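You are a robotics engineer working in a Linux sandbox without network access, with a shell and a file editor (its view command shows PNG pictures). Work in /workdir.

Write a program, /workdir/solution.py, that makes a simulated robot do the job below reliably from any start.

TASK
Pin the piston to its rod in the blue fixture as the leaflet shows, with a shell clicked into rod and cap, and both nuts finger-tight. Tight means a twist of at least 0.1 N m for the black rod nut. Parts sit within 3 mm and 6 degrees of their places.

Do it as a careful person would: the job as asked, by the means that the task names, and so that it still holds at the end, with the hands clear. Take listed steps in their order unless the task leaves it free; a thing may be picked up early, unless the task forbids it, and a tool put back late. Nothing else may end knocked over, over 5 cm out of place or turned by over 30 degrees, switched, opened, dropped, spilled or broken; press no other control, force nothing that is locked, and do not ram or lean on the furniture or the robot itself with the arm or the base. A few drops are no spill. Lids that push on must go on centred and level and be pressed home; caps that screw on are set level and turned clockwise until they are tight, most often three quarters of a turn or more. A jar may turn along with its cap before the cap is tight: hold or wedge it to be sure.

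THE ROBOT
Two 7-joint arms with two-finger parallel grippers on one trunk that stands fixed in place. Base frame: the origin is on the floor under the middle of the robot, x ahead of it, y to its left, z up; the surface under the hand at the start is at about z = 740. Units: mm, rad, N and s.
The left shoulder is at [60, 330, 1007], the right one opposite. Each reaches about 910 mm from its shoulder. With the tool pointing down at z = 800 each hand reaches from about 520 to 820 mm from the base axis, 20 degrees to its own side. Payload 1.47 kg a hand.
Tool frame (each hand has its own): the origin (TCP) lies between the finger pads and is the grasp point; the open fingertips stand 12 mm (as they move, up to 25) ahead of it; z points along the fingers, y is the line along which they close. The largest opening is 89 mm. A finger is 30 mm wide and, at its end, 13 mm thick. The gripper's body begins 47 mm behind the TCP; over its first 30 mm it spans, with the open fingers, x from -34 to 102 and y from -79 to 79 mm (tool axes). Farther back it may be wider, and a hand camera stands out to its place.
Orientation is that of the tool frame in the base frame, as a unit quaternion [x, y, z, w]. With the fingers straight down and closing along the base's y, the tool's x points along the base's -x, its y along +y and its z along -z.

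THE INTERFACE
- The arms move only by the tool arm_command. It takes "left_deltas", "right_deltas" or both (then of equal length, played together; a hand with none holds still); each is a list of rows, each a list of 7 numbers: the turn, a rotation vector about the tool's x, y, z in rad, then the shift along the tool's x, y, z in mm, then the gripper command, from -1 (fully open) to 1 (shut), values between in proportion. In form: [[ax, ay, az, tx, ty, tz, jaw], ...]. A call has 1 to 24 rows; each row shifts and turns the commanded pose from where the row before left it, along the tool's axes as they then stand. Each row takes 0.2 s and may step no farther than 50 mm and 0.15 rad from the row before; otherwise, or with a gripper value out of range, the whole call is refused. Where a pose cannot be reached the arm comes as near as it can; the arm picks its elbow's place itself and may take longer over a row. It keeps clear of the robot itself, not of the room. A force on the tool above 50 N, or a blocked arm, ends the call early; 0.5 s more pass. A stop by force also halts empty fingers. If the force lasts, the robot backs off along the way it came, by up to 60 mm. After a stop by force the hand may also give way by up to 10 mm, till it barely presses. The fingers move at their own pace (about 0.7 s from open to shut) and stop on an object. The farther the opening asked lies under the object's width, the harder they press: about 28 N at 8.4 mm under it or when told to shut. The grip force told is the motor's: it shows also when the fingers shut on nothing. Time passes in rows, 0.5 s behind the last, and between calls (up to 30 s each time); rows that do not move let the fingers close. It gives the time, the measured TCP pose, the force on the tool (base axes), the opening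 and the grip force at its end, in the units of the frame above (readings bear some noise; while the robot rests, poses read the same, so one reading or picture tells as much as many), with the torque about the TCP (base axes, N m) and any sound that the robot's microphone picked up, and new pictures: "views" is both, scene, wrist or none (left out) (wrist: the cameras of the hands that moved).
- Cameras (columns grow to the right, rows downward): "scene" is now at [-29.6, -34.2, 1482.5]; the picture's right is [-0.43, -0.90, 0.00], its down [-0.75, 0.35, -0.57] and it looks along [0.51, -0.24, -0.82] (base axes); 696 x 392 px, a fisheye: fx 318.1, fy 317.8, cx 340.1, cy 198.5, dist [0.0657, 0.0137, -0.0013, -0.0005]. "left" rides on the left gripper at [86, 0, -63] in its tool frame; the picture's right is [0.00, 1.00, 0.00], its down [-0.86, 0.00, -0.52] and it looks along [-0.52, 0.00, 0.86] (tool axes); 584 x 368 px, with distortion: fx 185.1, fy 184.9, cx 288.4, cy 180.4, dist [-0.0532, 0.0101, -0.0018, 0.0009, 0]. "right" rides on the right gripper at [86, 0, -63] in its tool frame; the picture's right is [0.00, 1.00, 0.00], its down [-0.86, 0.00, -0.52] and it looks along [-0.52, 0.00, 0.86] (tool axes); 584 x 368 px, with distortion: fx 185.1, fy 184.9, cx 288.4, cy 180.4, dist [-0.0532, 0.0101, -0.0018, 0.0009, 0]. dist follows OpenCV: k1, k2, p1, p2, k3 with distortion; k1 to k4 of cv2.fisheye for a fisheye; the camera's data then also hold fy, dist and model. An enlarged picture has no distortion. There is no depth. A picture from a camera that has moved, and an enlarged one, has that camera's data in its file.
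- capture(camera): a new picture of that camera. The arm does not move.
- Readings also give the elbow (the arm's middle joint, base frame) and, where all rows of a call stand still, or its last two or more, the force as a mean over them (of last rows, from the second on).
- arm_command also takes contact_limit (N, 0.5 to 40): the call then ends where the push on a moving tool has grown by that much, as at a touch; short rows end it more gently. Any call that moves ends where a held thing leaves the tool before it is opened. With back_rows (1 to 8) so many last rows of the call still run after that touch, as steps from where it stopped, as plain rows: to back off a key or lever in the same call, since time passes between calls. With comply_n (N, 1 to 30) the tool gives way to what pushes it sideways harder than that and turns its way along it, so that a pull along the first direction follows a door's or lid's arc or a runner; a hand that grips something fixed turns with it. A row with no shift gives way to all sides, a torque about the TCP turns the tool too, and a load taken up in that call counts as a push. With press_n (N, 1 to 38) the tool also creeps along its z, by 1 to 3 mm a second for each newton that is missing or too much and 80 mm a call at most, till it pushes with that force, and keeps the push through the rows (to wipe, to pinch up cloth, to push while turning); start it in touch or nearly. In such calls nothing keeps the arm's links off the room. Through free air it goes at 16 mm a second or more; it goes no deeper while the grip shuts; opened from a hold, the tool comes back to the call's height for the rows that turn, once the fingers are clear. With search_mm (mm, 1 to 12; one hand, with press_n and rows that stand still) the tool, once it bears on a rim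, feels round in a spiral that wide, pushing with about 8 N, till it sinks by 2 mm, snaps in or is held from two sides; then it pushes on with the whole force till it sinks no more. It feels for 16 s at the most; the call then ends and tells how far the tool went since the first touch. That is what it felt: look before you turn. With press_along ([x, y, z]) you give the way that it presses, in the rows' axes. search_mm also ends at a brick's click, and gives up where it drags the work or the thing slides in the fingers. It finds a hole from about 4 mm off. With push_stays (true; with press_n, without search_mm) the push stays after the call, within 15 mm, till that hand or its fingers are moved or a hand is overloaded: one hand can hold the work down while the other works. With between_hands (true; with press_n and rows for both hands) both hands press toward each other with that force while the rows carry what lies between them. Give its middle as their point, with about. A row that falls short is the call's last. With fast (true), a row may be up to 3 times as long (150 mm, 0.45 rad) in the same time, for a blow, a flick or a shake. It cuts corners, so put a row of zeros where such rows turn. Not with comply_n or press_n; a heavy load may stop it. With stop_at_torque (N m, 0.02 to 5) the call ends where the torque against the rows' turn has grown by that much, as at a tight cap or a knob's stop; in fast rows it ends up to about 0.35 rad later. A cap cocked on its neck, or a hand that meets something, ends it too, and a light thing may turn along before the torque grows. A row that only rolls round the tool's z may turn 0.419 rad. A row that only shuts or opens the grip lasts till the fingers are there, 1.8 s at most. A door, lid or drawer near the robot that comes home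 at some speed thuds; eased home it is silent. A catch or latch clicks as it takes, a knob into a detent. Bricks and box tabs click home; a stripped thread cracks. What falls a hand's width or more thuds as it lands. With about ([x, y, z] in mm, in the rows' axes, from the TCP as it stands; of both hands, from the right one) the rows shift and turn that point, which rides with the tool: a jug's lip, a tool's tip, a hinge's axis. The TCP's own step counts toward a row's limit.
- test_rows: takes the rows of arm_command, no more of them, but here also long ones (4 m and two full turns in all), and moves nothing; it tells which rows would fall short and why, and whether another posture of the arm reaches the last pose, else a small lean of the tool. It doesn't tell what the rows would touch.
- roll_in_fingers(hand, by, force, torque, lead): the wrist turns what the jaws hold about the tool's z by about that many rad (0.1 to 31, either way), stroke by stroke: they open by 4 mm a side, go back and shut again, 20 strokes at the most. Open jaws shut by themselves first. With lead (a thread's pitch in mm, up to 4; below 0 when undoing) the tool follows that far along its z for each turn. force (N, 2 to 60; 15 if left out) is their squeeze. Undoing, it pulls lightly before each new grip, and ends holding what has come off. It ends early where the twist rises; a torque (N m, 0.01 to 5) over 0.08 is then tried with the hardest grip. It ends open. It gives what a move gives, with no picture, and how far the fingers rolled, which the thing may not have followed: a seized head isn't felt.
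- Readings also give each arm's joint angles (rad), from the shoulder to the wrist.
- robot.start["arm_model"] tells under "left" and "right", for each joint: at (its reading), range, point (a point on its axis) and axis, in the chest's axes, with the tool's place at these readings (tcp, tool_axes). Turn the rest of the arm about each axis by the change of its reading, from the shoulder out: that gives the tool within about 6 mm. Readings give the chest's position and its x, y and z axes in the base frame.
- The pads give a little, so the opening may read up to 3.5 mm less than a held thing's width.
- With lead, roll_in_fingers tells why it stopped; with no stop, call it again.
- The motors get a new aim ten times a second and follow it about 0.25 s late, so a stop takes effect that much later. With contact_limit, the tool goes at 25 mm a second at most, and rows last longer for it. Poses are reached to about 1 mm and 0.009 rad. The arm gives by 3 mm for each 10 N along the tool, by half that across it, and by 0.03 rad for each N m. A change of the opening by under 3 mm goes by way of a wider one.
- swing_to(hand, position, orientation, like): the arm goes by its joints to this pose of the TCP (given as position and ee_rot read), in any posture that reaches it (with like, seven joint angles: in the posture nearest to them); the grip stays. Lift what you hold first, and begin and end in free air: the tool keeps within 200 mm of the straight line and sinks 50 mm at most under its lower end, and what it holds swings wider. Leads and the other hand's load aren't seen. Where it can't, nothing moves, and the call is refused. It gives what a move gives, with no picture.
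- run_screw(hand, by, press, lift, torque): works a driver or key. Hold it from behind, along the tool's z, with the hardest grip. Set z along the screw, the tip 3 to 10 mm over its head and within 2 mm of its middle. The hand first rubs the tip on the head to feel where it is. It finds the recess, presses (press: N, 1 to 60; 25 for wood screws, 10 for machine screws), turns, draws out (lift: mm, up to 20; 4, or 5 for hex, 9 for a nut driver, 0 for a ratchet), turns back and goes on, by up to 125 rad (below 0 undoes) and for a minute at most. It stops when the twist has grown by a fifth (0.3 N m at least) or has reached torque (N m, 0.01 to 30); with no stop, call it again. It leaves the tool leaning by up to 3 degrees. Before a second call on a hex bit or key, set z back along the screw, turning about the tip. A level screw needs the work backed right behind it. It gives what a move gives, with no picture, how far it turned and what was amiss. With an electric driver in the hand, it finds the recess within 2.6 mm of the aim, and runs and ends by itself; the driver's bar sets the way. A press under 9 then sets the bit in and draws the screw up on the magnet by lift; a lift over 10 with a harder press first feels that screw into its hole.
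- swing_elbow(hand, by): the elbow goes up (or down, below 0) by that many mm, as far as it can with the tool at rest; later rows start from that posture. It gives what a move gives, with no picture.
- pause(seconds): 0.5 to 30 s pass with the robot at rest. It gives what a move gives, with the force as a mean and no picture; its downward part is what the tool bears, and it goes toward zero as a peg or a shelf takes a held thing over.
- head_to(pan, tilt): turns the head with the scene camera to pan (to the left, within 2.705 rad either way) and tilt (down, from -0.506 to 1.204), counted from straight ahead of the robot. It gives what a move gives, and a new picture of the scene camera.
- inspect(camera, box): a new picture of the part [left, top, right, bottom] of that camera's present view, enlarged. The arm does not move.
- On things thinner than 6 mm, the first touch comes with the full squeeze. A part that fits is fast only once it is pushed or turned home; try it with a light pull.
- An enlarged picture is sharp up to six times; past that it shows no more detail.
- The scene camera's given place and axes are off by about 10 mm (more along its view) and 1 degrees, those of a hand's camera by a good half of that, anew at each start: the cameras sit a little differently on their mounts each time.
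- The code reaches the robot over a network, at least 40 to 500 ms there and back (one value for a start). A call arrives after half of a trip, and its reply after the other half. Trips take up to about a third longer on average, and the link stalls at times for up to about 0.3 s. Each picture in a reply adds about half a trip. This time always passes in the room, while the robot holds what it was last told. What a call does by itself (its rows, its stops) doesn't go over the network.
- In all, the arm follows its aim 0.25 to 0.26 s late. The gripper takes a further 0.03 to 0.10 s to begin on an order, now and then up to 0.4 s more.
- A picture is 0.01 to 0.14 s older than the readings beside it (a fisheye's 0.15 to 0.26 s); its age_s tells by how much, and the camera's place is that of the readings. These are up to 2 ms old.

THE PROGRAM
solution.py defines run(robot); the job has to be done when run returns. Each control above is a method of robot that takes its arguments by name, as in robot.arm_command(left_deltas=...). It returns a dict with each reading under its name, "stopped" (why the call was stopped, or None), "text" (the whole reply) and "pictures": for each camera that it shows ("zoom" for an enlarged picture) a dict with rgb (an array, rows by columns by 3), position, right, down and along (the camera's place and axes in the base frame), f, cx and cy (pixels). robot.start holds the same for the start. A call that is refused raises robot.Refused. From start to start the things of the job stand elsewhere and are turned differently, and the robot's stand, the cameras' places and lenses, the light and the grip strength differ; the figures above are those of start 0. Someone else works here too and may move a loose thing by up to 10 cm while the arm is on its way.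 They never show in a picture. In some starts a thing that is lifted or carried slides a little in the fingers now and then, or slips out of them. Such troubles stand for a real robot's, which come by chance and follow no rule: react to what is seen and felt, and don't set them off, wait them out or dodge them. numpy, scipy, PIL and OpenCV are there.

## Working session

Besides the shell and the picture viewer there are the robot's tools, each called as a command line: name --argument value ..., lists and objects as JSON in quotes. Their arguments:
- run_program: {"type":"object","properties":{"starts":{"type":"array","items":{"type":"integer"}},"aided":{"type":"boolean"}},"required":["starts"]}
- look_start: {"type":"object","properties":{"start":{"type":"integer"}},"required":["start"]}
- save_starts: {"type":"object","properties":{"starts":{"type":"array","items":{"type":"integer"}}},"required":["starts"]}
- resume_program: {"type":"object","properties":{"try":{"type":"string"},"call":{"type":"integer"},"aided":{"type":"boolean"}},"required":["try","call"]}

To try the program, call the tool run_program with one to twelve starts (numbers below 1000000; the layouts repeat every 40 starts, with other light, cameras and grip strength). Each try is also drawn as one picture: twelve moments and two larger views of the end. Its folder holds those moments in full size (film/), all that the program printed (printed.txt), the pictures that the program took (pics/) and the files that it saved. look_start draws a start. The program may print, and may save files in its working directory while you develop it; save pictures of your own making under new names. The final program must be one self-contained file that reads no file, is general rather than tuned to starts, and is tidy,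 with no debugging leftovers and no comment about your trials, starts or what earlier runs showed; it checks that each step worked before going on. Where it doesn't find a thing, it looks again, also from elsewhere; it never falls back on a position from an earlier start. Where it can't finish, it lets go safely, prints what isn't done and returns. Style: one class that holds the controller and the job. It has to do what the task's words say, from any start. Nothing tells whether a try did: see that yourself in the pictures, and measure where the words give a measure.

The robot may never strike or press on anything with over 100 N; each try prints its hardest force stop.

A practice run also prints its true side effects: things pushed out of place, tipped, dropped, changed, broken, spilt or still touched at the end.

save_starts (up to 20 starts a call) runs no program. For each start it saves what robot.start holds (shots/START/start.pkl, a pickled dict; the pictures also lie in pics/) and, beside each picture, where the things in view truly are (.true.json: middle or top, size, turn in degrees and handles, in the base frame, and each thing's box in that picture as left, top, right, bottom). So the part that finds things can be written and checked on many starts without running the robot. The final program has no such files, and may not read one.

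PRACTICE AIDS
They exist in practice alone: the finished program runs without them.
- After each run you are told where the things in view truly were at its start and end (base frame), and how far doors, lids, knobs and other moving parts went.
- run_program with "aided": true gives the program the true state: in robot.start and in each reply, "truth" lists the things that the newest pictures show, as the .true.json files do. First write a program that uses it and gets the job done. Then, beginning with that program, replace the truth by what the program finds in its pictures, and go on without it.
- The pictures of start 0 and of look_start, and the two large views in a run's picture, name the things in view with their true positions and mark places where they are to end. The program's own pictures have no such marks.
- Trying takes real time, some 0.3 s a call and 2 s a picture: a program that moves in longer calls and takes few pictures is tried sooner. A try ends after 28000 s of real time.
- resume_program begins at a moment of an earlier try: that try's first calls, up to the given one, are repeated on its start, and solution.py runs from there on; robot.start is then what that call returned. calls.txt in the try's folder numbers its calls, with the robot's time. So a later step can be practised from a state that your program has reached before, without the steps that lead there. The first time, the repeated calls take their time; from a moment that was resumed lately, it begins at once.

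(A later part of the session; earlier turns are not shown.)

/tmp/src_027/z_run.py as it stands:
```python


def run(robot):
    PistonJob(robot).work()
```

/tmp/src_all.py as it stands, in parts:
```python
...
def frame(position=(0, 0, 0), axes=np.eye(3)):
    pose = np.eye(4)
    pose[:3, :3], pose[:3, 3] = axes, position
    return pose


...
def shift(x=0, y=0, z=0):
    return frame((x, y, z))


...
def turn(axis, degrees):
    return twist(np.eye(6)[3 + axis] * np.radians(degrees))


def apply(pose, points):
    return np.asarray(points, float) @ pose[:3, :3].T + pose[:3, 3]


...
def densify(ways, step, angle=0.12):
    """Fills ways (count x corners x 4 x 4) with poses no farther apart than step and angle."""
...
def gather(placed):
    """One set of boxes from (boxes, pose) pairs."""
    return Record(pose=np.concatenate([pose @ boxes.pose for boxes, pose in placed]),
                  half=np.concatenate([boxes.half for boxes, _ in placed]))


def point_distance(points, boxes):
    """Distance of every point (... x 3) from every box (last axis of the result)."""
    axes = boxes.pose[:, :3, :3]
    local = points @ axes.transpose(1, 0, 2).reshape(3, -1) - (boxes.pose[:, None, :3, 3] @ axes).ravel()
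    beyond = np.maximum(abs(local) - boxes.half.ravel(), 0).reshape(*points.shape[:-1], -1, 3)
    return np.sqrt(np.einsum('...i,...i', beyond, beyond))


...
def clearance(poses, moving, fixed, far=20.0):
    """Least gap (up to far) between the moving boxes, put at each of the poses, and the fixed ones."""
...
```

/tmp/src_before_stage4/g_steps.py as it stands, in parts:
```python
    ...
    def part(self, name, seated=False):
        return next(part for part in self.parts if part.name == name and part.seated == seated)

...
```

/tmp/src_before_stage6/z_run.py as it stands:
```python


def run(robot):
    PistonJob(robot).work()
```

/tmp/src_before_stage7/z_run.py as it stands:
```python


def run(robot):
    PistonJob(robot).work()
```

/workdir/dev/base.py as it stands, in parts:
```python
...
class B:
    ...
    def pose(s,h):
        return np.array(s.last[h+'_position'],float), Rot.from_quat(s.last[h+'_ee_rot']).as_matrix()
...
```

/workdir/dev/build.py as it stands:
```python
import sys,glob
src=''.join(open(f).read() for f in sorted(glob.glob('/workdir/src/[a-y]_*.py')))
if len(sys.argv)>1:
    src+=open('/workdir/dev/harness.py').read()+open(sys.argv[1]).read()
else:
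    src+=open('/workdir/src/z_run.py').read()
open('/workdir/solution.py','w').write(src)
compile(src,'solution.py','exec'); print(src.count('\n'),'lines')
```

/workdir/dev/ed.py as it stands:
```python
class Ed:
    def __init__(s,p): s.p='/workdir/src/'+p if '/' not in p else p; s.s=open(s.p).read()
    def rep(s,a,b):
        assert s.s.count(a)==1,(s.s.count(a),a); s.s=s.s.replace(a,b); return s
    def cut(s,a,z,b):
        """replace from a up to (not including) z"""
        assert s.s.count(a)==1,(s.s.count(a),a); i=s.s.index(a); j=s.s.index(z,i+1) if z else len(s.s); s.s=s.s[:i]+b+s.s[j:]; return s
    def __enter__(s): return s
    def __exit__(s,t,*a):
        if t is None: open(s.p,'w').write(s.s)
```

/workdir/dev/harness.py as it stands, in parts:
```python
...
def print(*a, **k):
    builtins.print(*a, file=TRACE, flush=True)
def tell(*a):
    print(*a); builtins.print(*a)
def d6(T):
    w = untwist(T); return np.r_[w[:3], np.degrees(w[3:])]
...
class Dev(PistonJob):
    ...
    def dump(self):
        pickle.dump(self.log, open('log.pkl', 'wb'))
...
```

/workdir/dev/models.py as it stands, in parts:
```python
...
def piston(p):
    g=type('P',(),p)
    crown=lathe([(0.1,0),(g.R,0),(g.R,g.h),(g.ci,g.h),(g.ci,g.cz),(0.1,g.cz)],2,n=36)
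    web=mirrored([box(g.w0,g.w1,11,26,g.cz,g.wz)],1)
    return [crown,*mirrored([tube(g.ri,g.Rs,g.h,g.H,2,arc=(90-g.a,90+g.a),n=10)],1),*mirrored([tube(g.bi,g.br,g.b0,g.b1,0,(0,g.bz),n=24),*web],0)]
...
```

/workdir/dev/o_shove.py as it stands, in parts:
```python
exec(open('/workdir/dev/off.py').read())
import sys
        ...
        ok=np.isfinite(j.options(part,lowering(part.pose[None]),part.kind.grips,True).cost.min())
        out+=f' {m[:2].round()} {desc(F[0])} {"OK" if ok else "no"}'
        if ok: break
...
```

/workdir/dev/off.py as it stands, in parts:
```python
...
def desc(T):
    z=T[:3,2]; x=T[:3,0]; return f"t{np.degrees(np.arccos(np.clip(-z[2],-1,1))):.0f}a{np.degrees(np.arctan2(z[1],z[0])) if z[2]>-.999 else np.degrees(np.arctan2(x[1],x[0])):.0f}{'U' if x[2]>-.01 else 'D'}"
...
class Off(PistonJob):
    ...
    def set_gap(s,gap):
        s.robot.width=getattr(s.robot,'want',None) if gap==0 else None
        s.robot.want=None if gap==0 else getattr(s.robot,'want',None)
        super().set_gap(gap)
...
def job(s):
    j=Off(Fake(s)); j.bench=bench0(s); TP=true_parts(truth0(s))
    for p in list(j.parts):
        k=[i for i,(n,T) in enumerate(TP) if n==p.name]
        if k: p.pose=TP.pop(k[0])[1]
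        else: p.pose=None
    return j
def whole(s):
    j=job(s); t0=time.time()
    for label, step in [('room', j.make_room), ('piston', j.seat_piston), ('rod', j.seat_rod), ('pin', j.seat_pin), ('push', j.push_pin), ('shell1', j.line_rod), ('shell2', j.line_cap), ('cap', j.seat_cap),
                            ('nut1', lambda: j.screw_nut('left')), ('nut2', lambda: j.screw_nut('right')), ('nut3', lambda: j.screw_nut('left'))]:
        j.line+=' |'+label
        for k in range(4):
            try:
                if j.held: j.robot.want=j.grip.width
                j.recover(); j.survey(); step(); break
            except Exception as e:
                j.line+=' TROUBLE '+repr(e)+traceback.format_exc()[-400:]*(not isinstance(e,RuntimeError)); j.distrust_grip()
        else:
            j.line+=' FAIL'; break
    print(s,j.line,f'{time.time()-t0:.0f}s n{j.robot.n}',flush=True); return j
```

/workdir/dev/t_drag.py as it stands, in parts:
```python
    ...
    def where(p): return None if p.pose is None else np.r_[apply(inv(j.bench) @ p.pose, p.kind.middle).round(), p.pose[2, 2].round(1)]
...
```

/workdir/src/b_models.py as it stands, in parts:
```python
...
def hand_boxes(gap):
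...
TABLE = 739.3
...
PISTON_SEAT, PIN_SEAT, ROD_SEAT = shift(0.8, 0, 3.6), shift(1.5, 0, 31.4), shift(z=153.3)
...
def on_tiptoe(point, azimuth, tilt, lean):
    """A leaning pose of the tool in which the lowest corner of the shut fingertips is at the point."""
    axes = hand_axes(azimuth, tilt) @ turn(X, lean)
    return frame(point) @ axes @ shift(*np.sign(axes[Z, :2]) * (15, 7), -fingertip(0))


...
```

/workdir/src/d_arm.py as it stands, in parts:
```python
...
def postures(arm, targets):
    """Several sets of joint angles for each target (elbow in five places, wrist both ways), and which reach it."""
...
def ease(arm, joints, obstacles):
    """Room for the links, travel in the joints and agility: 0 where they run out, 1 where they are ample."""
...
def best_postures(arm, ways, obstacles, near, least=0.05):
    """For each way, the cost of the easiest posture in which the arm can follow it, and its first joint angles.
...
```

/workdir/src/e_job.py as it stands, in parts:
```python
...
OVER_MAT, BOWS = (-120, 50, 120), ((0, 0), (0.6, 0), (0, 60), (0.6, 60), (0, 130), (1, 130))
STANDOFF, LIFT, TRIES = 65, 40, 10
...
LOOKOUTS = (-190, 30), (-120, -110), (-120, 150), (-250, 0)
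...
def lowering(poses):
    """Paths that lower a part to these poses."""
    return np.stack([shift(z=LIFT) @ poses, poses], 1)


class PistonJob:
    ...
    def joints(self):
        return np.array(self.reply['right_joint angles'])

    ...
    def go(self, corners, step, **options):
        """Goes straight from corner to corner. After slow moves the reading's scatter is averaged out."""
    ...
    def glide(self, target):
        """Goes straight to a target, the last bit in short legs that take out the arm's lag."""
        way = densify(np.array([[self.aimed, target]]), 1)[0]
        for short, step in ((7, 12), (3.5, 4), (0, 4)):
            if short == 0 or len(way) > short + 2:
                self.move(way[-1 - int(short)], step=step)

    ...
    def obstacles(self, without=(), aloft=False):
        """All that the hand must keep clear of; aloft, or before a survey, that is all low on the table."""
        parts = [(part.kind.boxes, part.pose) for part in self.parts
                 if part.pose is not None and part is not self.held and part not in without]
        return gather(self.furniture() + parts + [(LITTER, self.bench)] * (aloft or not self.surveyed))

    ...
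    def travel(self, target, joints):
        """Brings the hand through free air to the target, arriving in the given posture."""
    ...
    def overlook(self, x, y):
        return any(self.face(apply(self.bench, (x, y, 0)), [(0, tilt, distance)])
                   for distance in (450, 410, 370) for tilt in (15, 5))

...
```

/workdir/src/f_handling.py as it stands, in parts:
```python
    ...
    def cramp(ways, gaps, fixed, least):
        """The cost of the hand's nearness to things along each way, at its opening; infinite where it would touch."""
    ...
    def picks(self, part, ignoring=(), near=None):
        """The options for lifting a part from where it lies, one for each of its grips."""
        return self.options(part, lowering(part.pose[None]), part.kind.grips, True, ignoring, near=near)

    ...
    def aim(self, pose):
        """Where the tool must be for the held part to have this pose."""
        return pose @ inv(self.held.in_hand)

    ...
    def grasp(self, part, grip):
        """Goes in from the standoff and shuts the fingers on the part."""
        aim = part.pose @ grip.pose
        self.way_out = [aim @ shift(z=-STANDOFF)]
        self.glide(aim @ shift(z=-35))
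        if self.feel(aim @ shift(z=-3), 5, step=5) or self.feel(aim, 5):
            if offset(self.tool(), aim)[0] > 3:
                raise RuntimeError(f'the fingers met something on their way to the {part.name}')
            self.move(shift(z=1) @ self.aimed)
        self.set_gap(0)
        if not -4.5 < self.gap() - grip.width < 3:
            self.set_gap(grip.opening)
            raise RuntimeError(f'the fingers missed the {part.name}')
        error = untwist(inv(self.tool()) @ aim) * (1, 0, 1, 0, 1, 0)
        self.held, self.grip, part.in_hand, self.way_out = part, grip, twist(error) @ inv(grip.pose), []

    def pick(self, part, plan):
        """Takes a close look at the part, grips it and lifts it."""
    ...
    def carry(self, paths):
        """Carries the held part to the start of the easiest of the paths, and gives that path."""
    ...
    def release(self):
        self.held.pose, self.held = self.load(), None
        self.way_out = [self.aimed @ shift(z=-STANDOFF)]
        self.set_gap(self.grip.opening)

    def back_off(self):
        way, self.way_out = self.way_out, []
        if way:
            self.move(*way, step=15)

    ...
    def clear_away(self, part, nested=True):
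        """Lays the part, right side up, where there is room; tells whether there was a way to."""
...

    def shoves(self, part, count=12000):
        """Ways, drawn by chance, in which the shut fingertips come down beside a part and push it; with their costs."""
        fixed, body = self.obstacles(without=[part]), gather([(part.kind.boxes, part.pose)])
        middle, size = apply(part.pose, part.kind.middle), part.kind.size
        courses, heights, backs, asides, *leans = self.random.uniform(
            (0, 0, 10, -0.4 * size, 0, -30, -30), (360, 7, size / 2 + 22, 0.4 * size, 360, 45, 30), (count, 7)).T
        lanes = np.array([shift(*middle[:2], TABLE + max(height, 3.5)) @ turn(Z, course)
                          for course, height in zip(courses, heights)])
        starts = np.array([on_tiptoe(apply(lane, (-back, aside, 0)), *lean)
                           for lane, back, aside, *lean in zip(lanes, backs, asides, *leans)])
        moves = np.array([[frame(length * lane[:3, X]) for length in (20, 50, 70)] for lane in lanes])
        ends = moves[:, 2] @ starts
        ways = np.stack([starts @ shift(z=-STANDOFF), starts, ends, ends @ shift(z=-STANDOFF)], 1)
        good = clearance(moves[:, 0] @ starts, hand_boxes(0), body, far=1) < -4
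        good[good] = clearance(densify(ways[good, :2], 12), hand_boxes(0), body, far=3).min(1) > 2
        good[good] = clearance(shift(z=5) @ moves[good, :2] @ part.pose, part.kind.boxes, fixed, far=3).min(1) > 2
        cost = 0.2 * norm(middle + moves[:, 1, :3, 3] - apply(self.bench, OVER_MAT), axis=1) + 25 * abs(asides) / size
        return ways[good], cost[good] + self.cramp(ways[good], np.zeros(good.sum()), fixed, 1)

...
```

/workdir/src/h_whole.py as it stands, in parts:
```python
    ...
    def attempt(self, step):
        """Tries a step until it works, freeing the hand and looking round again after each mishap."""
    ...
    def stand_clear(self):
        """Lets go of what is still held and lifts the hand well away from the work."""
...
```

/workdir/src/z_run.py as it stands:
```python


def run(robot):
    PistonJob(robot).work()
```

```bash
cd /workdir && cat > dev/o_cem.py <<'E'
exec(open('/workdir/dev/off.py').read())
def rate(self,part,draws):
    fixed, body = self.obstacles(without=[part]), gather([(part.kind.boxes, part.pose)])
    table, others = (Record(pose=fixed.pose[some], half=fixed.half[some]) for some in (np.s_[:1], np.s_[1:]))
    middle, size = apply(part.pose, part.kind.middle), part.kind.size
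    lanes = np.array([shift(*middle[:2], TABLE + max(height, 3.5)) @ turn(Z, course) for course, height in draws[:,:2]])
    starts = np.array([on_tiptoe(apply(lane, (-back, aside, 0)), *lean) for lane, (back, aside, *lean) in zip(lanes, draws[:,2:])])
    moves = np.array([[frame(length * lane[:3, X]) for length in (20, LEN-20, LEN)] for lane in lanes])
    ends = moves[:, 2] @ starts
    ways = np.stack([starts @ shift(z=-STANDOFF), starts, ends, ends @ shift(z=-STANDOFF)], 1)
    hand=hand_boxes(0)
    f=np.maximum(clearance(moves[:, 0] @ starts, hand, body, far=10)+4,0)
    f+=np.maximum(2-clearance(densify(ways[:, :2], 16), hand, body, far=3).min(1),0)
    f+=np.maximum(2-clearance(shift(z=5) @ moves[:, :2] @ part.pose, part.kind.boxes, fixed, far=3).min(1),0)
    f+=np.maximum(1-clearance(densify(ways, 35), hand, others, far=2).min(1),0)
    f+=np.maximum(1-clearance(ways[:,1], hand, table, far=2),0)
    cost = 0.2 * norm(middle + moves[:, 1, :3, 3] - apply(self.bench, OVER_MAT), axis=1) + 25 * abs(draws[:,3]) / size
    return ways,cost,f
def cem(j,p):
    size=p.kind.size; low,high=np.array([(0, 0, 10, -0.4 * size, 0, -30, -30), (360, 7, size / 2 + 22, 0.4 * size, 360, 45, 30)])
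    draws=j.random.uniform(low,high,(3000,7)); fixed=j.obstacles(without=[p])
    for spread in (0.1,0.08,0.06,0.04,0.03,0.02):
        ways,cost,f=rate(j,p,draws); o=np.argsort(f+cost/100)[:200]
        q,ok=postures(j.arm,ways[o,1]); m=np.where(ok,ease(j.arm,q,fixed).min(0),-1).max(1)
        g=f[o]+50*np.maximum(0.15-m,0); k=np.argsort(g+cost[o]/100)[:40]
        if (g==0).sum()>10: break
        best=draws[o[k]]; draws=np.repeat(best,20,0); draws=draws+j.random.normal(0,spread,draws.shape)*(high-low); draws[::20]=best
        draws[:,[1,2,3,5,6]]=np.clip(draws,low,high)[:,[1,2,3,5,6]]
    return g[k[0]],f[o[k[0]]],ways[o[k[0]]]
LEN=45
s=int(sys.argv[1]); j=job(s); j.surveyed=True
for p in j.parts: p.pose=None
j.piston.pose=j.bench@PISTON_SEAT; j.rod.pose=j.bench@ROD_SEAT; p=j.parts[6]; print(j.bench[:2,3])
for x,y in [(0,-70),(35,-78),(70,-75),(100,-75),(35,-105),(70,-105),(100,-110),(60,-150),(100,-150),(60,-190),(0,-195),(-100,-198),(35,72),(70,72),(100,72),(95,0),(102,120)]:
    p.pose=j.bench@shift(x,y); t0=time.time()
    if np.isfinite(j.picks(p).cost).any(): print(x,y,'grip'); continue
    ways,cost=j.shoves(p); order=np.argsort(cost)[:min(300,np.isfinite(cost).sum())]
    old=len(order) and np.isfinite(best_postures(j.arm,ways[order],j.obstacles(without=[p]),j.joints())[0]).sum(); t1=time.time()
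    g,f,w=cem(j,p); print(x,y,'old',old,f'cem {g:.1f} hand {f:.1f}',desc(w[1]),(w[2]-w[1])[:2,3].round(),f'{t1-t0:.0f}s {time.time()-t1:.0f}s',flush=True)
E
(OMP_NUM_THREADS=1 python3 dev/o_cem.py 20 > /tmp/o1.txt 2>&1 &  OMP_NUM_THREADS=1 python3 dev/o_cem.py 30 > /tmp/o2.txt 2>&1; wait); cat /tmp/o1.txt /tmp/o2.txt
```

```text
[ 650.  -271.5]
0 -70 old 0 cem 0.0 hand 0.0 t46a20U [-45.  -4.] 6s 11s
35 -78 old 0 cem 0.0 hand 0.0 t26a41D [45.  2.] 6s 11s
70 -75 old 0 cem 0.0 hand 0.0 t33a25U [-43. -12.] 5s 14s
100 -75 old 0 cem 3.5 hand 3.5 t20a51D [ -3. -45.] 4s 13s
35 -105 grip
70 -105 grip
100 -110 old 0 cem 2.7 hand 2.7 t13a2D [-2. 45.] 5s 13s
60 -150 grip
100 -150 grip
60 -190 old 0 cem 0.0 hand 0.0 t41a-38D [-45.   6.] 4s 10s
0 -195 grip
-100 -198 grip
35 72 grip
70 72 grip
100 72 old 0 cem 1.2 hand 1.2 t28a-70U [-5. 45.] 4s 9s
95 0 old 0 cem 14.7 hand 14.7 t28a-75D [  5. -45.] 3s 15s
102 120 grip
[ 600.  -421.5]
0 -70 old 0 cem 0.0 hand 0.0 t46a20U [-45.  -4.] 7s 11s
35 -78 old 0 cem 0.0 hand 0.0 t38a28U [-44.  10.] 6s 14s
70 -75 old 0 cem 0.0 hand 0.0 t21a45D [-36. -27.] 5s 13s
100 -75 old 0 cem 3.7 hand 3.7 t20a77U [-14. -43.] 4s 15s
35 -105 grip
70 -105 grip
100 -110 old 0 cem 1.3 hand 1.3 t13a12D [-2. 45.] 5s 12s
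60 -150 grip
100 -150 grip
60 -190 old 0 cem 0.0 hand 0.0 t25a-21U [-45.   4.] 3s 9s
0 -195 grip
-100 -198 grip
35 72 grip
70 72 grip
100 72 old 0 cem 0.0 hand 0.0 t30a-67U [-13.  43.] 4s 9s
95 0 old 0 cem 16.1 hand 16.1 t32a-79D [  3. -45.] 3s 16s
102 120 grip
```

```bash
cd /workdir && python3 - <<'E'
exec(open('/workdir/dev/ed.py').read())
with Ed('f_handling.py') as e:
    e.cut('''    def shoves(self, part, count=12000):''','''        self.set_gap(0)
        self.travel(above, joints[cost.argmin()])''','''    def shoves(self, part, draws):
        """Ways in which the shut fingertips come down beside a part and push it, with their costs and faults.

        A draw holds the course, the hand's azimuth, tilt and lean, the push's height and length, and where it starts
        behind and beside the part's middle. A fault tells by how many mm a way misses the part or lacks room.
        """
        fixed, body, hand = self.obstacles(without=[part]), gather([(part.kind.boxes, part.pose)]), hand_boxes(0)
        middle, starts, moves = apply(part.pose, part.kind.middle), [], []
        for course, *lean, height, length, back, aside in draws:
            lane = shift(*middle[:2], TABLE + height) @ turn(Z, course)
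            starts.append(on_tiptoe(apply(lane, (-back, aside, 0)), *lean))
            moves.append([frame(far * lane[:3, X]) for far in (20, length - 15, length)])
        starts, moves = np.array(starts), np.array(moves)
        ends = moves[:, 2] @ starts
        ways = np.stack([starts @ shift(z=-STANDOFF), starts, ends, ends @ shift(z=-STANDOFF)], 1)
        lacks = (4 + clearance(moves[:, 0] @ starts, hand, body, far=10),
                 2 - clearance(densify(ways[:, :2], 16), hand, body, far=2).min(1),
                 2 - clearance(shift(z=5) @ moves[:, :2] @ part.pose, part.kind.boxes, fixed, far=2).min(1),
                 1.5 - clearance(densify(ways, 35), hand, fixed, far=2).min(1))
        remoteness = norm(middle + moves[:, 1, :3, 3] - apply(self.bench, OVER_MAT), axis=1)
        return ways, 0.2 * remoteness + 25 * abs(draws[:, -1]) / part.kind.size, np.maximum(lacks, 0).sum(0)

    def sound_shoves(self, part):
        """Faultless shoves and their costs, found by varying the best of many chance draws again and again."""
        size, fixed, found = part.kind.size, self.obstacles(without=[part]), []
        low, high = np.array([(-180, -180, -30, -30, 3.5, 35, 10, -0.4 * size),
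                              (180, 180, 45, 30, 7, 70, size / 2 + 22, 0.4 * size)])
        draws = self.random.uniform(low, high, (3000, 8))
        for spread in np.geomspace(0.1, 0.02, 8):
            ways, cost, fault = self.shoves(part, draws)
            some = np.argsort(cost + 3 * fault)[:200]
            joints, reached = postures(self.arm, ways[some, 1])
            margin = np.where(reached, ease(self.arm, joints, fixed).min(0), -1).max(1)
            fault = fault[some] + 50 * np.maximum(0.15 - margin, 0)
            found.append((ways[some[fault == 0]], cost[some[fault == 0]]))
            draws = np.repeat(draws[some[np.argsort(cost[some] + 3 * fault)[:40]]], 20, axis=0)
            draws += self.random.normal(0, spread, draws.shape) * (high - low) * (self.random.random(draws.shape) < 0.6)
            draws[:, 2:] = draws.clip(low, high)[:, 2:]
        return map(np.concatenate, zip(*found))

    def shove(self, part):
        """Pushes a part that cannot be gripped where it lies into the open, if there is a way to."""
        (ways, cost), fixed = self.sound_shoves(part), self.obstacles(without=[part])
        if len(ways):
            effort, joints = best_postures(self.arm, ways, fixed, self.joints())
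            cost = cost + effort + self.cramp(ways, np.zeros(len(ways)), fixed, 1)
        if not np.isfinite(cost).any():
            return False
        above, start, end, _ = ways[cost.argmin()]
''')
E
grep -n "def cut" -A8 dev/ed.py; grep -n "def shove(" -A24 src/f_handling.py
cat > dev/o_cem.py <<'E'
exec(open('/workdir/dev/off.py').read())
s=int(sys.argv[1]); j=job(s); j.surveyed=True; k=int(sys.argv[2])
for p in j.parts: p.pose=None
j.piston.pose=j.bench@PISTON_SEAT; j.rod.pose=j.bench@ROD_SEAT; part=j.parts[k]; print(j.bench[:2,3],part.name); e=part.kind.size/2-10
for x,y in [(0,-70-e),(35,-78-e),(70,-75-e),(100-e,-75-e),(100-e,-110),(60,-190+e),(100-e,72+e),(-100,-212+e),(110-e,170)]:
    part.pose=j.bench@shift(x,y)@turn(Z,j.random.uniform(0,360))@shift(*-apply(part.kind.rests[0],part.kind.middle)[:2])@part.kind.rests[0]; t0=time.time(); out=''
    for k in range(3):
        if np.isfinite(j.picks(part).cost).any(): out+=' GRIP'; break
        j.overlook(*LOOKOUTS[0]); F=[]
        j.feel=lambda T,*a,**k:(F.append(T),j.go([T],20),False)[2]
        try:
            if not j.shove(part): out+=' none'; continue
        except (RuntimeError,ValueError) as err: out+=' '+repr(err)[:60]; continue
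        m=(F[1]-F[0])[:3,3]; m*=1-12/norm(m); part.pose=frame(m)@part.pose
        out+=f' {m[:2].round()} {desc(F[0])}'
    print(round(x),round(y),out,f'{time.time()-t0:.0f}s',flush=True)
E
(OMP_NUM_THREADS=1 timeout 550 python3 dev/o_cem.py 20 6 > /tmp/o1.txt 2>&1 &  OMP_NUM_THREADS=1 timeout 550 python3 dev/o_cem.py 30 4 > /tmp/o2.txt 2>&1; wait); cat /tmp/o1.txt /tmp/o2.txt
```

```text
5:    def cut(s,a,z,b):
6-        """replace from a up to (not including) z"""
7-        assert s.s.count(a)==1,(s.s.count(a),a); i=s.s.index(a); j=s.s.index(z,i+1) if z else len(s.s); s.s=s.s[:i]+b+s.s[j:]; return s
8-    def __enter__(s): return s
9-    def __exit__(s,t,*a):
10-        if t is None: open(s.p,'w').write(s.s)
326:    def shove(self, part):
327-        """Pushes a part that cannot be gripped where it lies into the open, if there is a way to."""
328-        (ways, cost), fixed = self.sound_shoves(part), self.obstacles(without=[part])
329-        if len(ways):
330-            effort, joints = best_postures(self.arm, ways, fixed, self.joints())
331-            cost = cost + effort + self.cramp(ways, np.zeros(len(ways)), fixed, 1)
332-        if not np.isfinite(cost).any():
333-            return False
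334-        above, start, end, _ = ways[cost.argmin()]
335-        self.set_gap(0)
336-        self.travel(above, joints[cost.argmin()])
337-        self.way_out = [above]
338-        self.glide(start @ shift(z=-35))
339-        if not self.feel(start, 4, step=4):
340-            self.feel(end, 15, step=4)
341-        self.way_out = [self.aimed @ shift(z=-STANDOFF)]
342-        self.back_off()
343-        return True
344-
345-    def set_down_by_touch(self):
346-        """Lowers a part whose pose in the hand is not known onto a free spot, and lets go where it touches."""
347-        part, spot = self.held, next(self.free_spots(self.held))
348-        poses = np.array([shift(z=part.kind.size + 40) @ spot @ hand_axes(azimuth, tilt)
349-                          for azimuth in range(0, 360, 30) for tilt in (0, 20)])
350-        ways = np.stack([poses, shift(z=-part.kind.size) @ poses], 1)
[ 650.  -271.5] nut
0 -73  [-56.   1.] t27a33D GRIP 19s
35 -81  [-57.   6.] t29a16U GRIP 19s
70 -78  [-35.  -5.] t29a19U [-53.   0.] t21a22U GRIP 32s
97 -78  none none none 46s
97 -110  none none none 45s
60 -187  [-58.   1.] t31a-22U GRIP 15s
97 75  [ -3. -25.] t23a-72U none none 50s
-100 -209  GRIP 0s
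107 170  [ -0. -57.] t52a-3U [  0. -37.] t30a-54U none 54s
[ 600.  -421.5] shell
0 -86  GRIP 0s
35 -94  [-38.  11.] t25a22D GRIP 17s
70 -91  [-57.  10.] t35a-1U GRIP 16s
84 -91  [-1. 25.] t10a-3D [23. -1.] t31a22D none 51s
84 -110  [ 2. 26.] t11a-18D none none 44s
60 -174  [-28.   5.] t41a-22D [-44.  15.] t39a-28D [-30.  50.] t38a-32D 43s
84 88  [ -4. -23.] t46a-35U none none 45s
-100 -196  GRIP 0s
94 170  GRIP 0s
```

```bash
cd /workdir && python3 - <<'E'
exec(open('/workdir/dev/ed.py').read())
with Ed('f_handling.py') as e:
    e.rep('''        remoteness = norm(middle + moves[:, 1, :3, 3] - apply(self.bench, OVER_MAT), axis=1)
        return ways, 0.2 * remoteness + 25 * abs(draws[:, -1]) / part.kind.size, np.maximum(lacks, 0).sum(0)
''','''        goals = middle + moves[:, 1, :3, 3]
        crowding = np.maximum(90 - point_distance(goals, fixed), 0).sum(1)
        cost = 0.2 * norm(goals - apply(self.bench, OVER_MAT), axis=1) + 0.07 * crowding
        return ways, cost + 25 * abs(draws[:, -1]) / part.kind.size, np.maximum(lacks, 0).sum(0)
''')
E
(OMP_NUM_THREADS=1 timeout 550 python3 dev/o_cem.py 20 6 > /tmp/o1.txt 2>&1 &  OMP_NUM_THREADS=1 timeout 550 python3 dev/o_cem.py 30 4 > /tmp/o2.txt 2>&1; wait); cat /tmp/o1.txt /tmp/o2.txt
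```

```text
[ 650.  -271.5] nut
0 -73  [-47. -29.] t43a20U GRIP 21s
35 -81  [-44.  -8.] t18a26U GRIP 21s
70 -78  none [25.  2.] t30a17U none 62s
97 -78  none none none 62s
97 -110  none [-0. 23.] t14a-3D none 59s
60 -187  [-46.   5.] t29a-24U GRIP 17s
97 75  [-23.  47.] t27a-70U GRIP 17s
-100 -209  GRIP 0s
107 170  [ -0. -34.] t52a13U [-1. 24.] t30a-49U [ -2. -47.] t52a-22U 45s
[ 600.  -421.5] shell
0 -86  GRIP 0s
35 -94  [-51. -14.] t30a17U GRIP 20s
70 -91  [27. -0.] t46a20U [-3. 25.] t6a86U none 62s
84 -91  [22.  8.] t27a18D none none 55s
84 -110  [ 3. 23.] t32a4U [ 9. 22.] t13a28D none 68s
60 -174  [-55.   6.] t33a-22U GRIP 19s
84 88  [-28.  36.] t26a-75U GRIP 18s
-100 -196  GRIP 0s
94 170  GRIP 0s
```

```bash
cd /workdir && python3 - <<'E'
exec(open('/workdir/dev/ed.py').read())
with Ed('f_handling.py') as e:
    e.cut('''        lacks = (4 + clearance(''','''    def sound_shoves(''','''        places = np.vstack([middle, middle + moves[:, 1, :3, 3]])
        crowding = np.maximum(90 - point_distance(places, fixed), 0).sum(1)
        plight = 0.2 * norm(places - apply(self.bench, OVER_MAT), axis=1) + 0.04 * crowding
        lacks = (4 + clearance(moves[:, 0] @ starts, hand, body, far=10), 2 + plight[1:] - plight[0],
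                 2 - clearance(densify(ways[:, :2], 16), hand, body, far=2).min(1),
                 2 - clearance(shift(z=5) @ moves[:, :2] @ part.pose, part.kind.boxes, fixed, far=2).min(1),
                 1.5 - clearance(densify(ways, 35), hand, fixed, far=2).min(1))
        return ways, plight[1:] + 25 * abs(draws[:, -1]) / part.kind.size, np.maximum(lacks, 0).sum(0)

''')
    e.rep('''        behind and beside the part's middle. A fault tells by how many mm a way misses the part or lacks room.
''','''        behind and beside the part's middle. The fault tells by how much a way misses the part, lacks room or fails
        to bring the part nearer to the open.
''')
E
(OMP_NUM_THREADS=1 timeout 550 python3 dev/o_cem.py 20 6 > /tmp/o1.txt 2>&1 &  OMP_NUM_THREADS=1 timeout 550 python3 dev/o_cem.py 30 4 > /tmp/o2.txt 2>&1; wait); cat /tmp/o1.txt /tmp/o2.txt
```

```text
[ 650.  -271.5] nut
0 -73  [-43. -28.] t45a20U GRIP 18s
35 -81  [-57.  -4.] t27a17U GRIP 14s
70 -78  none [-45. -11.] t28a17U GRIP 33s
97 -78  none none none 54s
97 -110  none none none 49s
60 -187  [-57.   0.] t25a-23U GRIP 17s
97 75  [-14.  47.] t29a-67U GRIP 20s
-100 -209  GRIP 0s
107 170  [ -1. -44.] t52a-10U none none 46s
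[ 600.  -421.5] shell
0 -86  GRIP 0s
35 -94  [-57.  -7.] t27a13U GRIP 18s
70 -91  none none none 45s
84 -91  none none none 50s
84 -110  [-57.   4.] t38a-13U GRIP 18s
60 -174  [-50.   4.] t31a-6U [-36.  15.] t36a-35D [-27.  40.] t30a-47D 52s
84 88  [-11.  42.] t28a-58D GRIP 20s
-100 -196  GRIP 0s
94 170  [ -1. -50.] t38a-10D [-16.  36.] t45a-36U [-49. -31.] t31a-25D 52s
```

```bash
cd /workdir && cat > dev/t_pocket.py <<'E'
TRIES = 4
class Pocket(Dev):
    def shove(self, part):
        t0 = time.process_time(); print('SHOVE', part.name, d6(inv(self.bench) @ part.pose)); r = super().shove(part); print('SHOVED', r, f'{time.process_time() - t0:.0f}s'); return r
    def throw(self, part, x, y):
        for h in (25, 40, 60, 80, 100, 130):
            paths = np.array([lowering((self.bench @ shift(x, y, h) @ turn(Z, a) @ part.kind.rests[0])[None])[0] for a in range(0, 360, 30)])
            plan = self.plan(part, paths, None)
            if plan and plan.laying is None: break
        self.pick(part, plan); p = self.carry(paths); self.glide(self.aim(p[-1])); self.release(); self.back_off()
        part.pose, self.surveyed = None, False; print('THROWN', part.name, x, y, h)
def run(robot):
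    j = Pocket(robot); dice = np.random.default_rng(int(time.time() * 1e3) % 2**31)
    j.attempt(j.get_ready)
    for k in (6, 4, 7):
        part = j.parts[k]; x, y = dice.uniform((-10, -95), (70, -70)).round() - (0, 10 * (k == 4))
        def throw(): j.throw(part, x, y)
        def fetch():
            print('LANDED', part.name, None if part.pose is None else d6(inv(j.bench) @ part.pose))
            if not j.clear_away(part, nested=False): raise RuntimeError('no way')
        tell(part.name, x, y, j.attempt(throw), j.attempt(fetch))
    j.stand_clear(); j.dump()
E
python3 dev/build.py dev/t_pocket.py
```

```text
2391 lines
```

run_program --starts '[100,101,110,109]' --aided true

```text
start 100: the program ran to its end; ended at 960 s after 544 calls; force stops 0; side effects: none; picture: runs/038_start100/film.png
truly, at the start (base frame, mm): piston middle [507.0, -236.0, 765.0], turned -75.0 degrees; connecting rod middle [677.0, -76.0, 750.0], turned -107.0 degrees; piston pin middle [510.0, -371.0, 767.0], turned -90.0 degrees; rod cap middle [455.0, -102.0, 754.0], turned -109.0 degrees; bearing shell middle [391.0, -44.0, 750.0], turned -72.0 degrees; bearing shell middle [416.0, -193.0, 750.0], turned -58.0 degrees; black rod nut middle [665.0, 21.0, 745.0], turned -175.0 degrees; black rod nut middle [715.0, -197.0, 745.0], turned 82.0 degrees; air line plug middle [480.0, 28.0, 746.0], turned 90.0 degrees; air line plug middle [440.0, 28.0, 746.0], turned 90.0 degrees; air line plug middle [520.0, 28.0, 746.0], turned 90.0 degrees; air line plug middle [400.0, 28.0, 746.0], turned 90.0 degrees; air line plug middle [560.0, 28.0, 746.0], turned 90.0 degrees
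truly, at the end (base frame, mm): piston middle [507.0, -236.0, 765.0], turned -75.0 degrees; connecting rod middle [677.0, -76.0, 750.0], turned -107.0 degrees; piston pin middle [510.0, -371.0, 767.0], turned -90.0 degrees; rod cap middle [455.0, -102.0, 754.0], turned -109.0 degrees; bearing shell middle [539.0, -126.0, 750.0], turned 90.0 degrees; bearing shell middle [416.0, -193.0, 750.0], turned -58.0 degrees; black rod nut middle [598.0, -395.0, 745.0], turned 30.0 degrees; black rod nut middle [420.0, -365.0, 745.0], turned -90.0 degrees; piston and rod leaflet middle [878.0, -256.0, 953.0], turned -89.0 degrees; valve bridge middle [515.0, 530.0, 748.0], turned -86.0 degrees; valve bridge middle [515.0, 580.0, 748.0], turned -94.0 degrees; air line plug middle [520.0, 28.0, 746.0], turned 90.0 degrees; air line plug middle [480.0, 28.0, 746.0], turned 90.0 degrees; air line plug middle [560.0, 28.0, 746.0], turned 90.0 degrees; air line plug middle [440.0, 28.0, 746.0], turned 90.0 degrees
nut 43.0 -90.0 True True
shell 54.0 -90.0 True True
nut 61.0 -84.0 True True

start 101: the program ran to its end; ended at 866 s after 440 calls; force stops 0; side effects: none; picture: runs/038_start101/film.png
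truly, at the start (base frame, mm): piston middle [397.0, -296.0, 765.0], turned 39.0 degrees; connecting rod middle [493.0, -102.0, 750.0], turned -88.0 degrees; piston pin middle [410.0, -372.0, 767.0], turned -90.0 degrees; rod cap middle [471.0, -183.0, 754.0], turned -178.0 degrees; bearing shell middle [350.0, -204.0, 750.0], turned -79.0 degrees; bearing shell middle [293.0, -262.0, 750.0], turned -113.0 degrees; black rod nut middle [479.0, -388.0, 745.0], turned -91.0 degrees; black rod nut middle [305.0, -122.0, 745.0], turned -23.0 degrees; air line plug middle [300.0, 28.0, 746.0], turned 90.0 degrees; air line plug middle [340.0, 28.0, 746.0], turned 90.0 degrees; air line plug middle [380.0, 28.0, 746.0], turned 90.0 degrees; air line plug middle [420.0, 28.0, 746.0], turned 90.0 degrees; air line plug middle [460.0, 28.0, 746.0], turned 90.0 degrees
truly, at the end (base frame, mm): piston middle [397.0, -296.0, 765.0], turned 39.0 degrees; connecting rod middle [493.0, -102.0, 750.0], turned -88.0 degrees; piston pin middle [410.0, -372.0, 767.0], turned -90.0 degrees; rod cap middle [471.0, -183.0, 754.0], turned -178.0 degrees; bearing shell middle [561.0, -366.0, 750.0], turned -152.0 degrees; bearing shell middle [293.0, -262.0, 750.0], turned -113.0 degrees; black rod nut middle [613.0, -343.0, 745.0], turned -154.0 degrees; black rod nut middle [507.0, -339.0, 745.0], turned -132.0 degrees; valve bridge middle [415.0, 530.0, 748.0], turned -86.0 degrees; piston and rod leaflet middle [783.0, -249.0, 953.0], turned -88.0 degrees; valve bridge middle [415.0, 580.0, 748.0], turned -94.0 degrees; rocker shaft middle [565.0, 510.0, 753.0], turned -90.0 degrees; air line plug middle [420.0, 28.0, 746.0], turned 90.0 degrees; air line plug middle [380.0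, 28.0, 746.0], turned 90.0 degrees; air line plug middle [460.0, 28.0, 746.0], turned 90.0 degrees; black valve spring middle [385.0, 662.0, 761.0], turned 60.0 degrees
gave up fetch0
nut 67.0 -82.0 True False
gave up fetch0
shell 10.0 -97.0 True False
gave up fetch0
nut 65.0 -73.0 True False

start 110: the program ran to its end; ended at 685 s after 404 calls; force stops 0; side effects: none; picture: runs/038_start110/film.png
truly, at the start (base frame, mm): piston middle [368.0, -567.0, 765.0], turned -17.0 degrees; connecting rod middle [488.0, -251.0, 750.0], turned -63.0 degrees; piston pin middle [460.0, -522.0, 767.0], turned -90.0 degrees; rod cap middle [419.0, -408.0, 754.0], turned 64.0 degrees; bearing shell middle [330.0, -256.0, 750.0], turned -98.0 degrees; bearing shell middle [360.0, -439.0, 750.0], turned -120.0 degrees; black rod nut middle [349.0, -181.0, 745.0], turned 65.0 degrees; black rod nut middle [685.0, -338.0, 745.0], turned 77.0 degrees; air line plug middle [390.0, -122.0, 746.0], turned 90.0 degrees; air line plug middle [350.0, -122.0, 746.0], turned 90.0 degrees; air line plug middle [430.0, -122.0, 746.0], turned 90.0 degrees; air line plug middle [470.0, -122.0, 746.0], turned 90.0 degrees; air line plug middle [510.0, -122.0, 746.0], turned 90.0 degrees
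truly, at the end (base frame, mm): piston middle [368.0, -567.0, 765.0], turned -17.0 degrees; connecting rod middle [488.0, -251.0, 750.0], turned -63.0 degrees; piston pin middle [460.0, -522.0, 767.0], turned -90.0 degrees; rod cap middle [419.0, -408.0, 754.0], turned 64.0 degrees; bearing shell middle [672.0, -486.0, 751.0], turned 155.0 degrees; bearing shell middle [360.0, -439.0, 750.0], turned -120.0 degrees; black rod nut middle [504.0, -321.0, 745.0], turned -83.0 degrees; black rod nut middle [595.0, -306.0, 745.0], turned -30.0 degrees; valve bridge middle [465.0, 380.0, 748.0], turned -86.0 degrees; valve bridge middle [465.0, 430.0, 748.0], turned -94.0 degrees; black valve spring middle [435.0, 512.0, 761.0], turned 60.0 degrees; black valve spring middle [435.0, 569.0, 761.0], turned 10.0 degrees; piston and rod leaflet middle [825.0, -402.0, 953.0], turned -90.0 degrees; black valve spring middle [435.0, 626.0, 761.0], turned -40.0 degrees; rocker shaft middle [615.0, 360.0, 753.0], turned -90.0 degrees; air line plug middle [470.0, -122.0, 746.0], turned 90.0 degrees
nut 62.0 -95.0 True True
gave up fetch0
shell 62.0 -81.0 True False
nut 20.0 -79.0 True True

start 109: the program ran to its end; ended at 2022 s after 904 calls; force stops 0; side effects: none; picture: runs/038_start109/film.png
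truly, at the start (base frame, mm): piston middle [521.0, -329.0, 765.0], turned -174.0 degrees; connecting rod middle [663.0, -202.0, 750.0], turned -110.0 degrees; piston pin middle [510.0, -422.0, 767.0], turned -90.0 degrees; rod cap middle [492.0, -144.0, 754.0], turned 30.0 degrees; bearing shell middle [412.0, -114.0, 750.0], turned -83.0 degrees; bearing shell middle [403.0, -199.0, 750.0], turned -77.0 degrees; black rod nut middle [466.0, -215.0, 745.0], turned -59.0 degrees; black rod nut middle [626.0, -462.0, 745.0], turned -65.0 degrees; air line plug middle [480.0, -22.0, 746.0], turned 90.0 degrees; air line plug middle [440.0, -22.0, 746.0], turned 90.0 degrees; air line plug middle [520.0, -22.0, 746.0], turned 90.0 degrees; air line plug middle [400.0, -22.0, 746.0], turned 90.0 degrees; air line plug middle [560.0, -22.0, 746.0], turned 90.0 degrees
truly, at the end (base frame, mm): piston middle [521.0, -329.0, 765.0], turned -174.0 degrees; connecting rod middle [663.0, -202.0, 750.0], turned -110.0 degrees; piston pin middle [510.0, -422.0, 767.0], turned -90.0 degrees; rod cap middle [495.0, -191.0, 754.0], turned 30.0 degrees; bearing shell middle [412.0, -114.0, 750.0], turned -83.0 degrees; bearing shell middle [420.0, -462.0, 750.0], turned 30.0 degrees; black rod nut middle [494.0, -222.0, 745.0], turned 150.0 degrees; black rod nut middle [419.0, -237.0, 745.0], turned -89.0 degrees; valve bridge middle [515.0, 480.0, 748.0], turned -86.0 degrees; piston and rod leaflet middle [875.0, -309.0, 953.0], turned -91.0 degrees; valve bridge middle [515.0, 530.0, 748.0], turned -94.0 degrees; black valve spring middle [485.0, 612.0, 761.0], turned 60.0 degrees; air line plug middle [520.0, -22.0, 746.0], turned 90.0 degrees; air line plug middle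 [480.0, -22.0, 746.0], turned 90.0 degrees; air line plug middle [560.0, -22.0, 746.0], turned 90.0 degrees; air line plug middle [440.0, -22.0, 746.0], turned 90.0 degrees
nut 27.0 -82.0 True True
shell 58.0 -88.0 True True
nut 7.0 -93.0 True True
```

```bash
cd /workdir && for s in 100 101 110 109; do echo == $s; grep -E "SHOVE|THROWN|LANDED|Trouble|HUNT|gave up" runs/038_start$s/trace.txt | sed 's/  */ /g' | cut -c1-90 | uniq -c | sed 's/^ *1 //' | tr '\n' ';' | sed 's/THROWN/\nTHROWN/g'; echo; done
```

```text
== 100

THROWN nut 43.0 -90.0 100;LANDED nut [ -1.42 -66.25 0.05 0. 0. 54.55];SHOVE nut [ -1.42 -66.25 0.05 0. 0. 54.55];SHOVED True 17s;
THROWN shell 54.0 -90.0 25;LANDED shell [ 52.35 -94.31 21.61 0. -0. 97.06];SHOVE shell [ 52.35 -94.31 21.61 0. -0. 97.06];SHOVED True 16s;
THROWN nut 61.0 -84.0 100;LANDED nut [ 61.15 -79.17 8.63 2.92 139.65 111.14];SHOVE nut [ 61.15 -79.17 8.63 2.92 139.65 111.14];SHOVED True 15s;SHOVE nut [ 23.41 -64.06 0.05 0. 0. 37.89];SHOVED True 17s;SHOVE nut [ 22.67 -58.77 0.05 0. 0. 39.73];SHOVED False 16s;Trouble: no way.;LANDED nut [ 5.95 -80.29 0.05 0. 0. 36.94];
== 101

THROWN nut 67.0 -82.0 25;LANDED nut [ 66.2 -81.37 0.05 -0. -0. 43.29];SHOVE nut [ 66.2 -81.37 0.05 -0. -0. 43.29];SHOVED True 15s;SHOVE nut [ 49.83 -72.61 0.05 -0. -0. 36.99];SHOVED True 17s;SHOVE nut [ -3.25 -71.29 0.05 -0. -0. 28.27];SHOVED True 18s;HUNT nut (array([-43., -67., 5.]), array([-2., -2., 26.])) 34s;SHOVE nut [-42.74 -67.62 -0.21 -1.86 -1.9 25.66];SHOVED False 14s;Trouble: no way.;LANDED nut [-42.55 -67.52 0.05 -0. -0. 16.3 ];SHOVE nut [-42.55 -67.52 0.05 -0. -0. 16.3 ];SHOVED False 14s;Trouble: no way.;LANDED nut [-43.12 -67.65 0.05 -0. -0. 15.66];SHOVE nut [-43.12 -67.65 0.05 -0. -0. 15.66];SHOVED False 14s;Trouble: no way.;LANDED nut [-42.59 -67.59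 0.05 -0. -0. 16.8 ];SHOVE nut [-42.59 -67.59 0.05 -0. -0. 16.8 ];SHOVED False 12s;Trouble: no way.;gave up fetch0;
THROWN shell 10.0 -97.0 25;LANDED shell [ 11.35 -94.33 21.62 -0. -0. 117.62];SHOVE shell [ 11.35 -94.33 21.62 -0. -0. 117.62];SHOVED False 12s;Trouble: no way.;LANDED shell [ 11.1 -94.25 21.62 -0. -0. 117.47];SHOVE shell [ 11.1 -94.25 21.62 -0. -0. 117.47];SHOVED False 12s;Trouble: no way.;LANDED shell [ 11.24 -94.45 21.62 -0. -0. 117.63];SHOVE shell [ 11.24 -94.45 21.62 -0. -0. 117.63];SHOVED False 13s;Trouble: no way.;LANDED shell [ 11.3 -94.27 21.62 -0. -0. 117.64];SHOVE shell [ 11.3 -94.27 21.62 -0. -0. 117.64];SHOVED False 14s;Trouble: no way.;gave up fetch0;
THROWN nut 65.0 -73.0 40;LANDED nut [ 63.03 -72.3 0.05 -0. -0. 53.41];SHOVE nut [ 63.03 -72.3 0.05 -0. -0. 53.41];SHOVED False 17s;Trouble: no way.;LANDED nut [ 62.23 -69.86 0.05 -0. -0. 52.31];SHOVE nut [ 62.23 -69.86 0.05 -0. -0. 52.31];SHOVED False 16s;Trouble: no way.;LANDED nut [ 62.19 -70.1 0.05 -0. -0. 50.94];SHOVE nut [ 62.19 -70.1 0.05 -0. -0. 50.94];SHOVED False 16s;Trouble: no way.;LANDED nut [ 62.24 -70.25 0.05 -0. -0. 50.53];SHOVE nut [ 62.24 -70.25 0.05 -0. -0. 50.53];SHOVED False 15s;Trouble: no way.;gave up fetch0;
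== 110

THROWN nut 62.0 -95.0 25;LANDED nut [ 61.4 -94.03 0.05 -0. 0. 1.02];
THROWN shell 62.0 -81.0 25;HUNT shell (array([ 72., -65., 10.]), array([-40., 73., 58.])) 10s;SHOVE shell [ 77.23 -55.35 12.37 -40.42 73.37 57.83];SHOVED False 16s;LANDED shell [ 77.23 -55.35 12.37 -40.42 73.37 57.83];SHOVE shell [ 77.23 -55.35 12.37 -40.42 73.37 57.83];SHOVED False 15s;Trouble: no way.;LANDED shell [ 77.09 -55.51 12.42 -43.47 72.17 61.46];SHOVE shell [ 77.09 -55.51 12.42 -43.47 72.17 61.46];SHOVED False 16s;Trouble: no way.;LANDED shell [ 76.99 -55.4 12.46 -43.14 72.21 61.09];SHOVE shell [ 76.99 -55.4 12.46 -43.14 72.21 61.09];SHOVED False 15s;Trouble: no way.;LANDED shell [ 77.1 -55.4 12.51 -43.36 71.99 61.48];SHOVE shell [ 77.1 -55.4 12.51 -43.36 71.99 61.48];SHOVED False 14s;Trouble: no way.;gave up fetch0;
THROWN nut 20.0 -79.0 25;LANDED nut [ 17.99 -79.67 0.05 -0. 0. 14.5 ];Trouble: the nut has slipped.;LANDED nut [ 37.99 118.73 8.55 73.74 -62.9 -15.66];
== 109

THROWN nut 27.0 -82.0 25;LANDED nut [ 27.36 -81.92 0.05 0. -0. 53.7 ];Trouble: the fingers missed the nut.;LANDED nut [ 33.05 -79.59 0.05 0. -0. 30.16];Trouble: the fingers missed the nut.;LANDED nut [ 40.16 -79.73 0.05 0. -0. 39.62];Trouble: the fingers met something on their way to the nut.;LANDED nut [ 39.95 -79.66 0.05 0. -0. -19.33];SHOVE nut [ 39.86 -79.55 0.05 0. -0. -22.13];SHOVED True 15s;
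THROWN shell 58.0 -88.0 25;LANDED shell [ 57.54 -87.54 21.62 0. -0. 116.86];SHOVE shell [ 57.54 -87.54 21.62 0. -0. 116.86];SHOVED True 16s;SHOVE shell [ 53.37 -84.83 21.62 -0. -0. 147.79];SHOVED True 16s;SHOVE shell [ 53.4 -85.53 21.62 -0. -0. 147.16];SHOVED True 16s;SHOVE shell [ 53.34 -87.47 21.62 -0. -0. 137.55];SHOVED True 17s;SHOVE shell [ 53.14 -86.72 21.62 -0. -0. 143.73];SHOVED True 15s;SHOVE shell [ 53.21 -88.41 21.62 -0. -0. 135.5 ];SHOVED True 17s;Trouble: no way.;LANDED shell [ 53.02 -87.69 21.62 -0. -0. 144.3 ];SHOVE shell [ 53.02 -87.69 21.62 -0. -0. 144.3 ];SHOVED True 18s;SHOVE shell [ 53.21 -88.78 21.62 -0. -0. 142.76];SHOVED True 17s;SHOVE shell [ 52.9 -88.52 21.62 -0. -0. 142.76];SHOVED True 18s;SHOVE shell [ 52.95 -89.92 21.62 -0. -0. 137.18];SHOVED True 16s;SHOVE shell [ 52.51 -90.25 21.62 -0. -0. 134.03];SHOVED True 14s;SHOVE shell [ 53. -89.41 21.62 -0. -0. 145.13];SHOVED True 16s;Trouble: no way.;LANDED shell [ 52.99 -89.44 21.62 -0. -0. 145.17];SHOVE shell [ 52.99 -89.44 21.62 -0. -0. 145.17];SHOVED True 17s;SHOVE shell [ 54.05 -90.4 21.62 -0. -0. 135.51];SHOVED True 17s;SHOVE shell [ 54.05 -90.9 21.62 -0. -0. 134.44];SHOVED True 17s;SHOVE shell [ 54.59 -90.05 21.62 -0. -0. 146.98];SHOVED True 17s;SHOVE shell [ 54.23 -91.29 21.62 -0. -0. 140.74];SHOVED True 16s;SHOVE shell [ 54.18 -90.87 21.62 -0. -0. 145.95];SHOVED True 16s;Trouble: no way.;LANDED shell [ 54.27 -90.96 21.62 -0. -0. 147.12];SHOVE shell [ 54.27 -90.96 21.62 -0. -0. 147.12];SHOVED True 16s;SHOVE shell [ 54.15 -91.18 21.62 -0. -0. 147.58];SHOVED True 14s;SHOVE shell [ 53.71 -91.56 21.62 -0. -0. 148.09];SHOVED True 15s;SHOVE shell [ 53.71 -92.29 21.62 -0. -0. 142.26];SHOVED True 17s;SHOVE shell [ 53.59 -92.93 21.62 -0. -0. 138.56];SHOVED True 16s;
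THROWN nut 7.0 -93.0 25;LANDED nut [ 4.75 -91.68 0.05 0. -0. 4.47];
```

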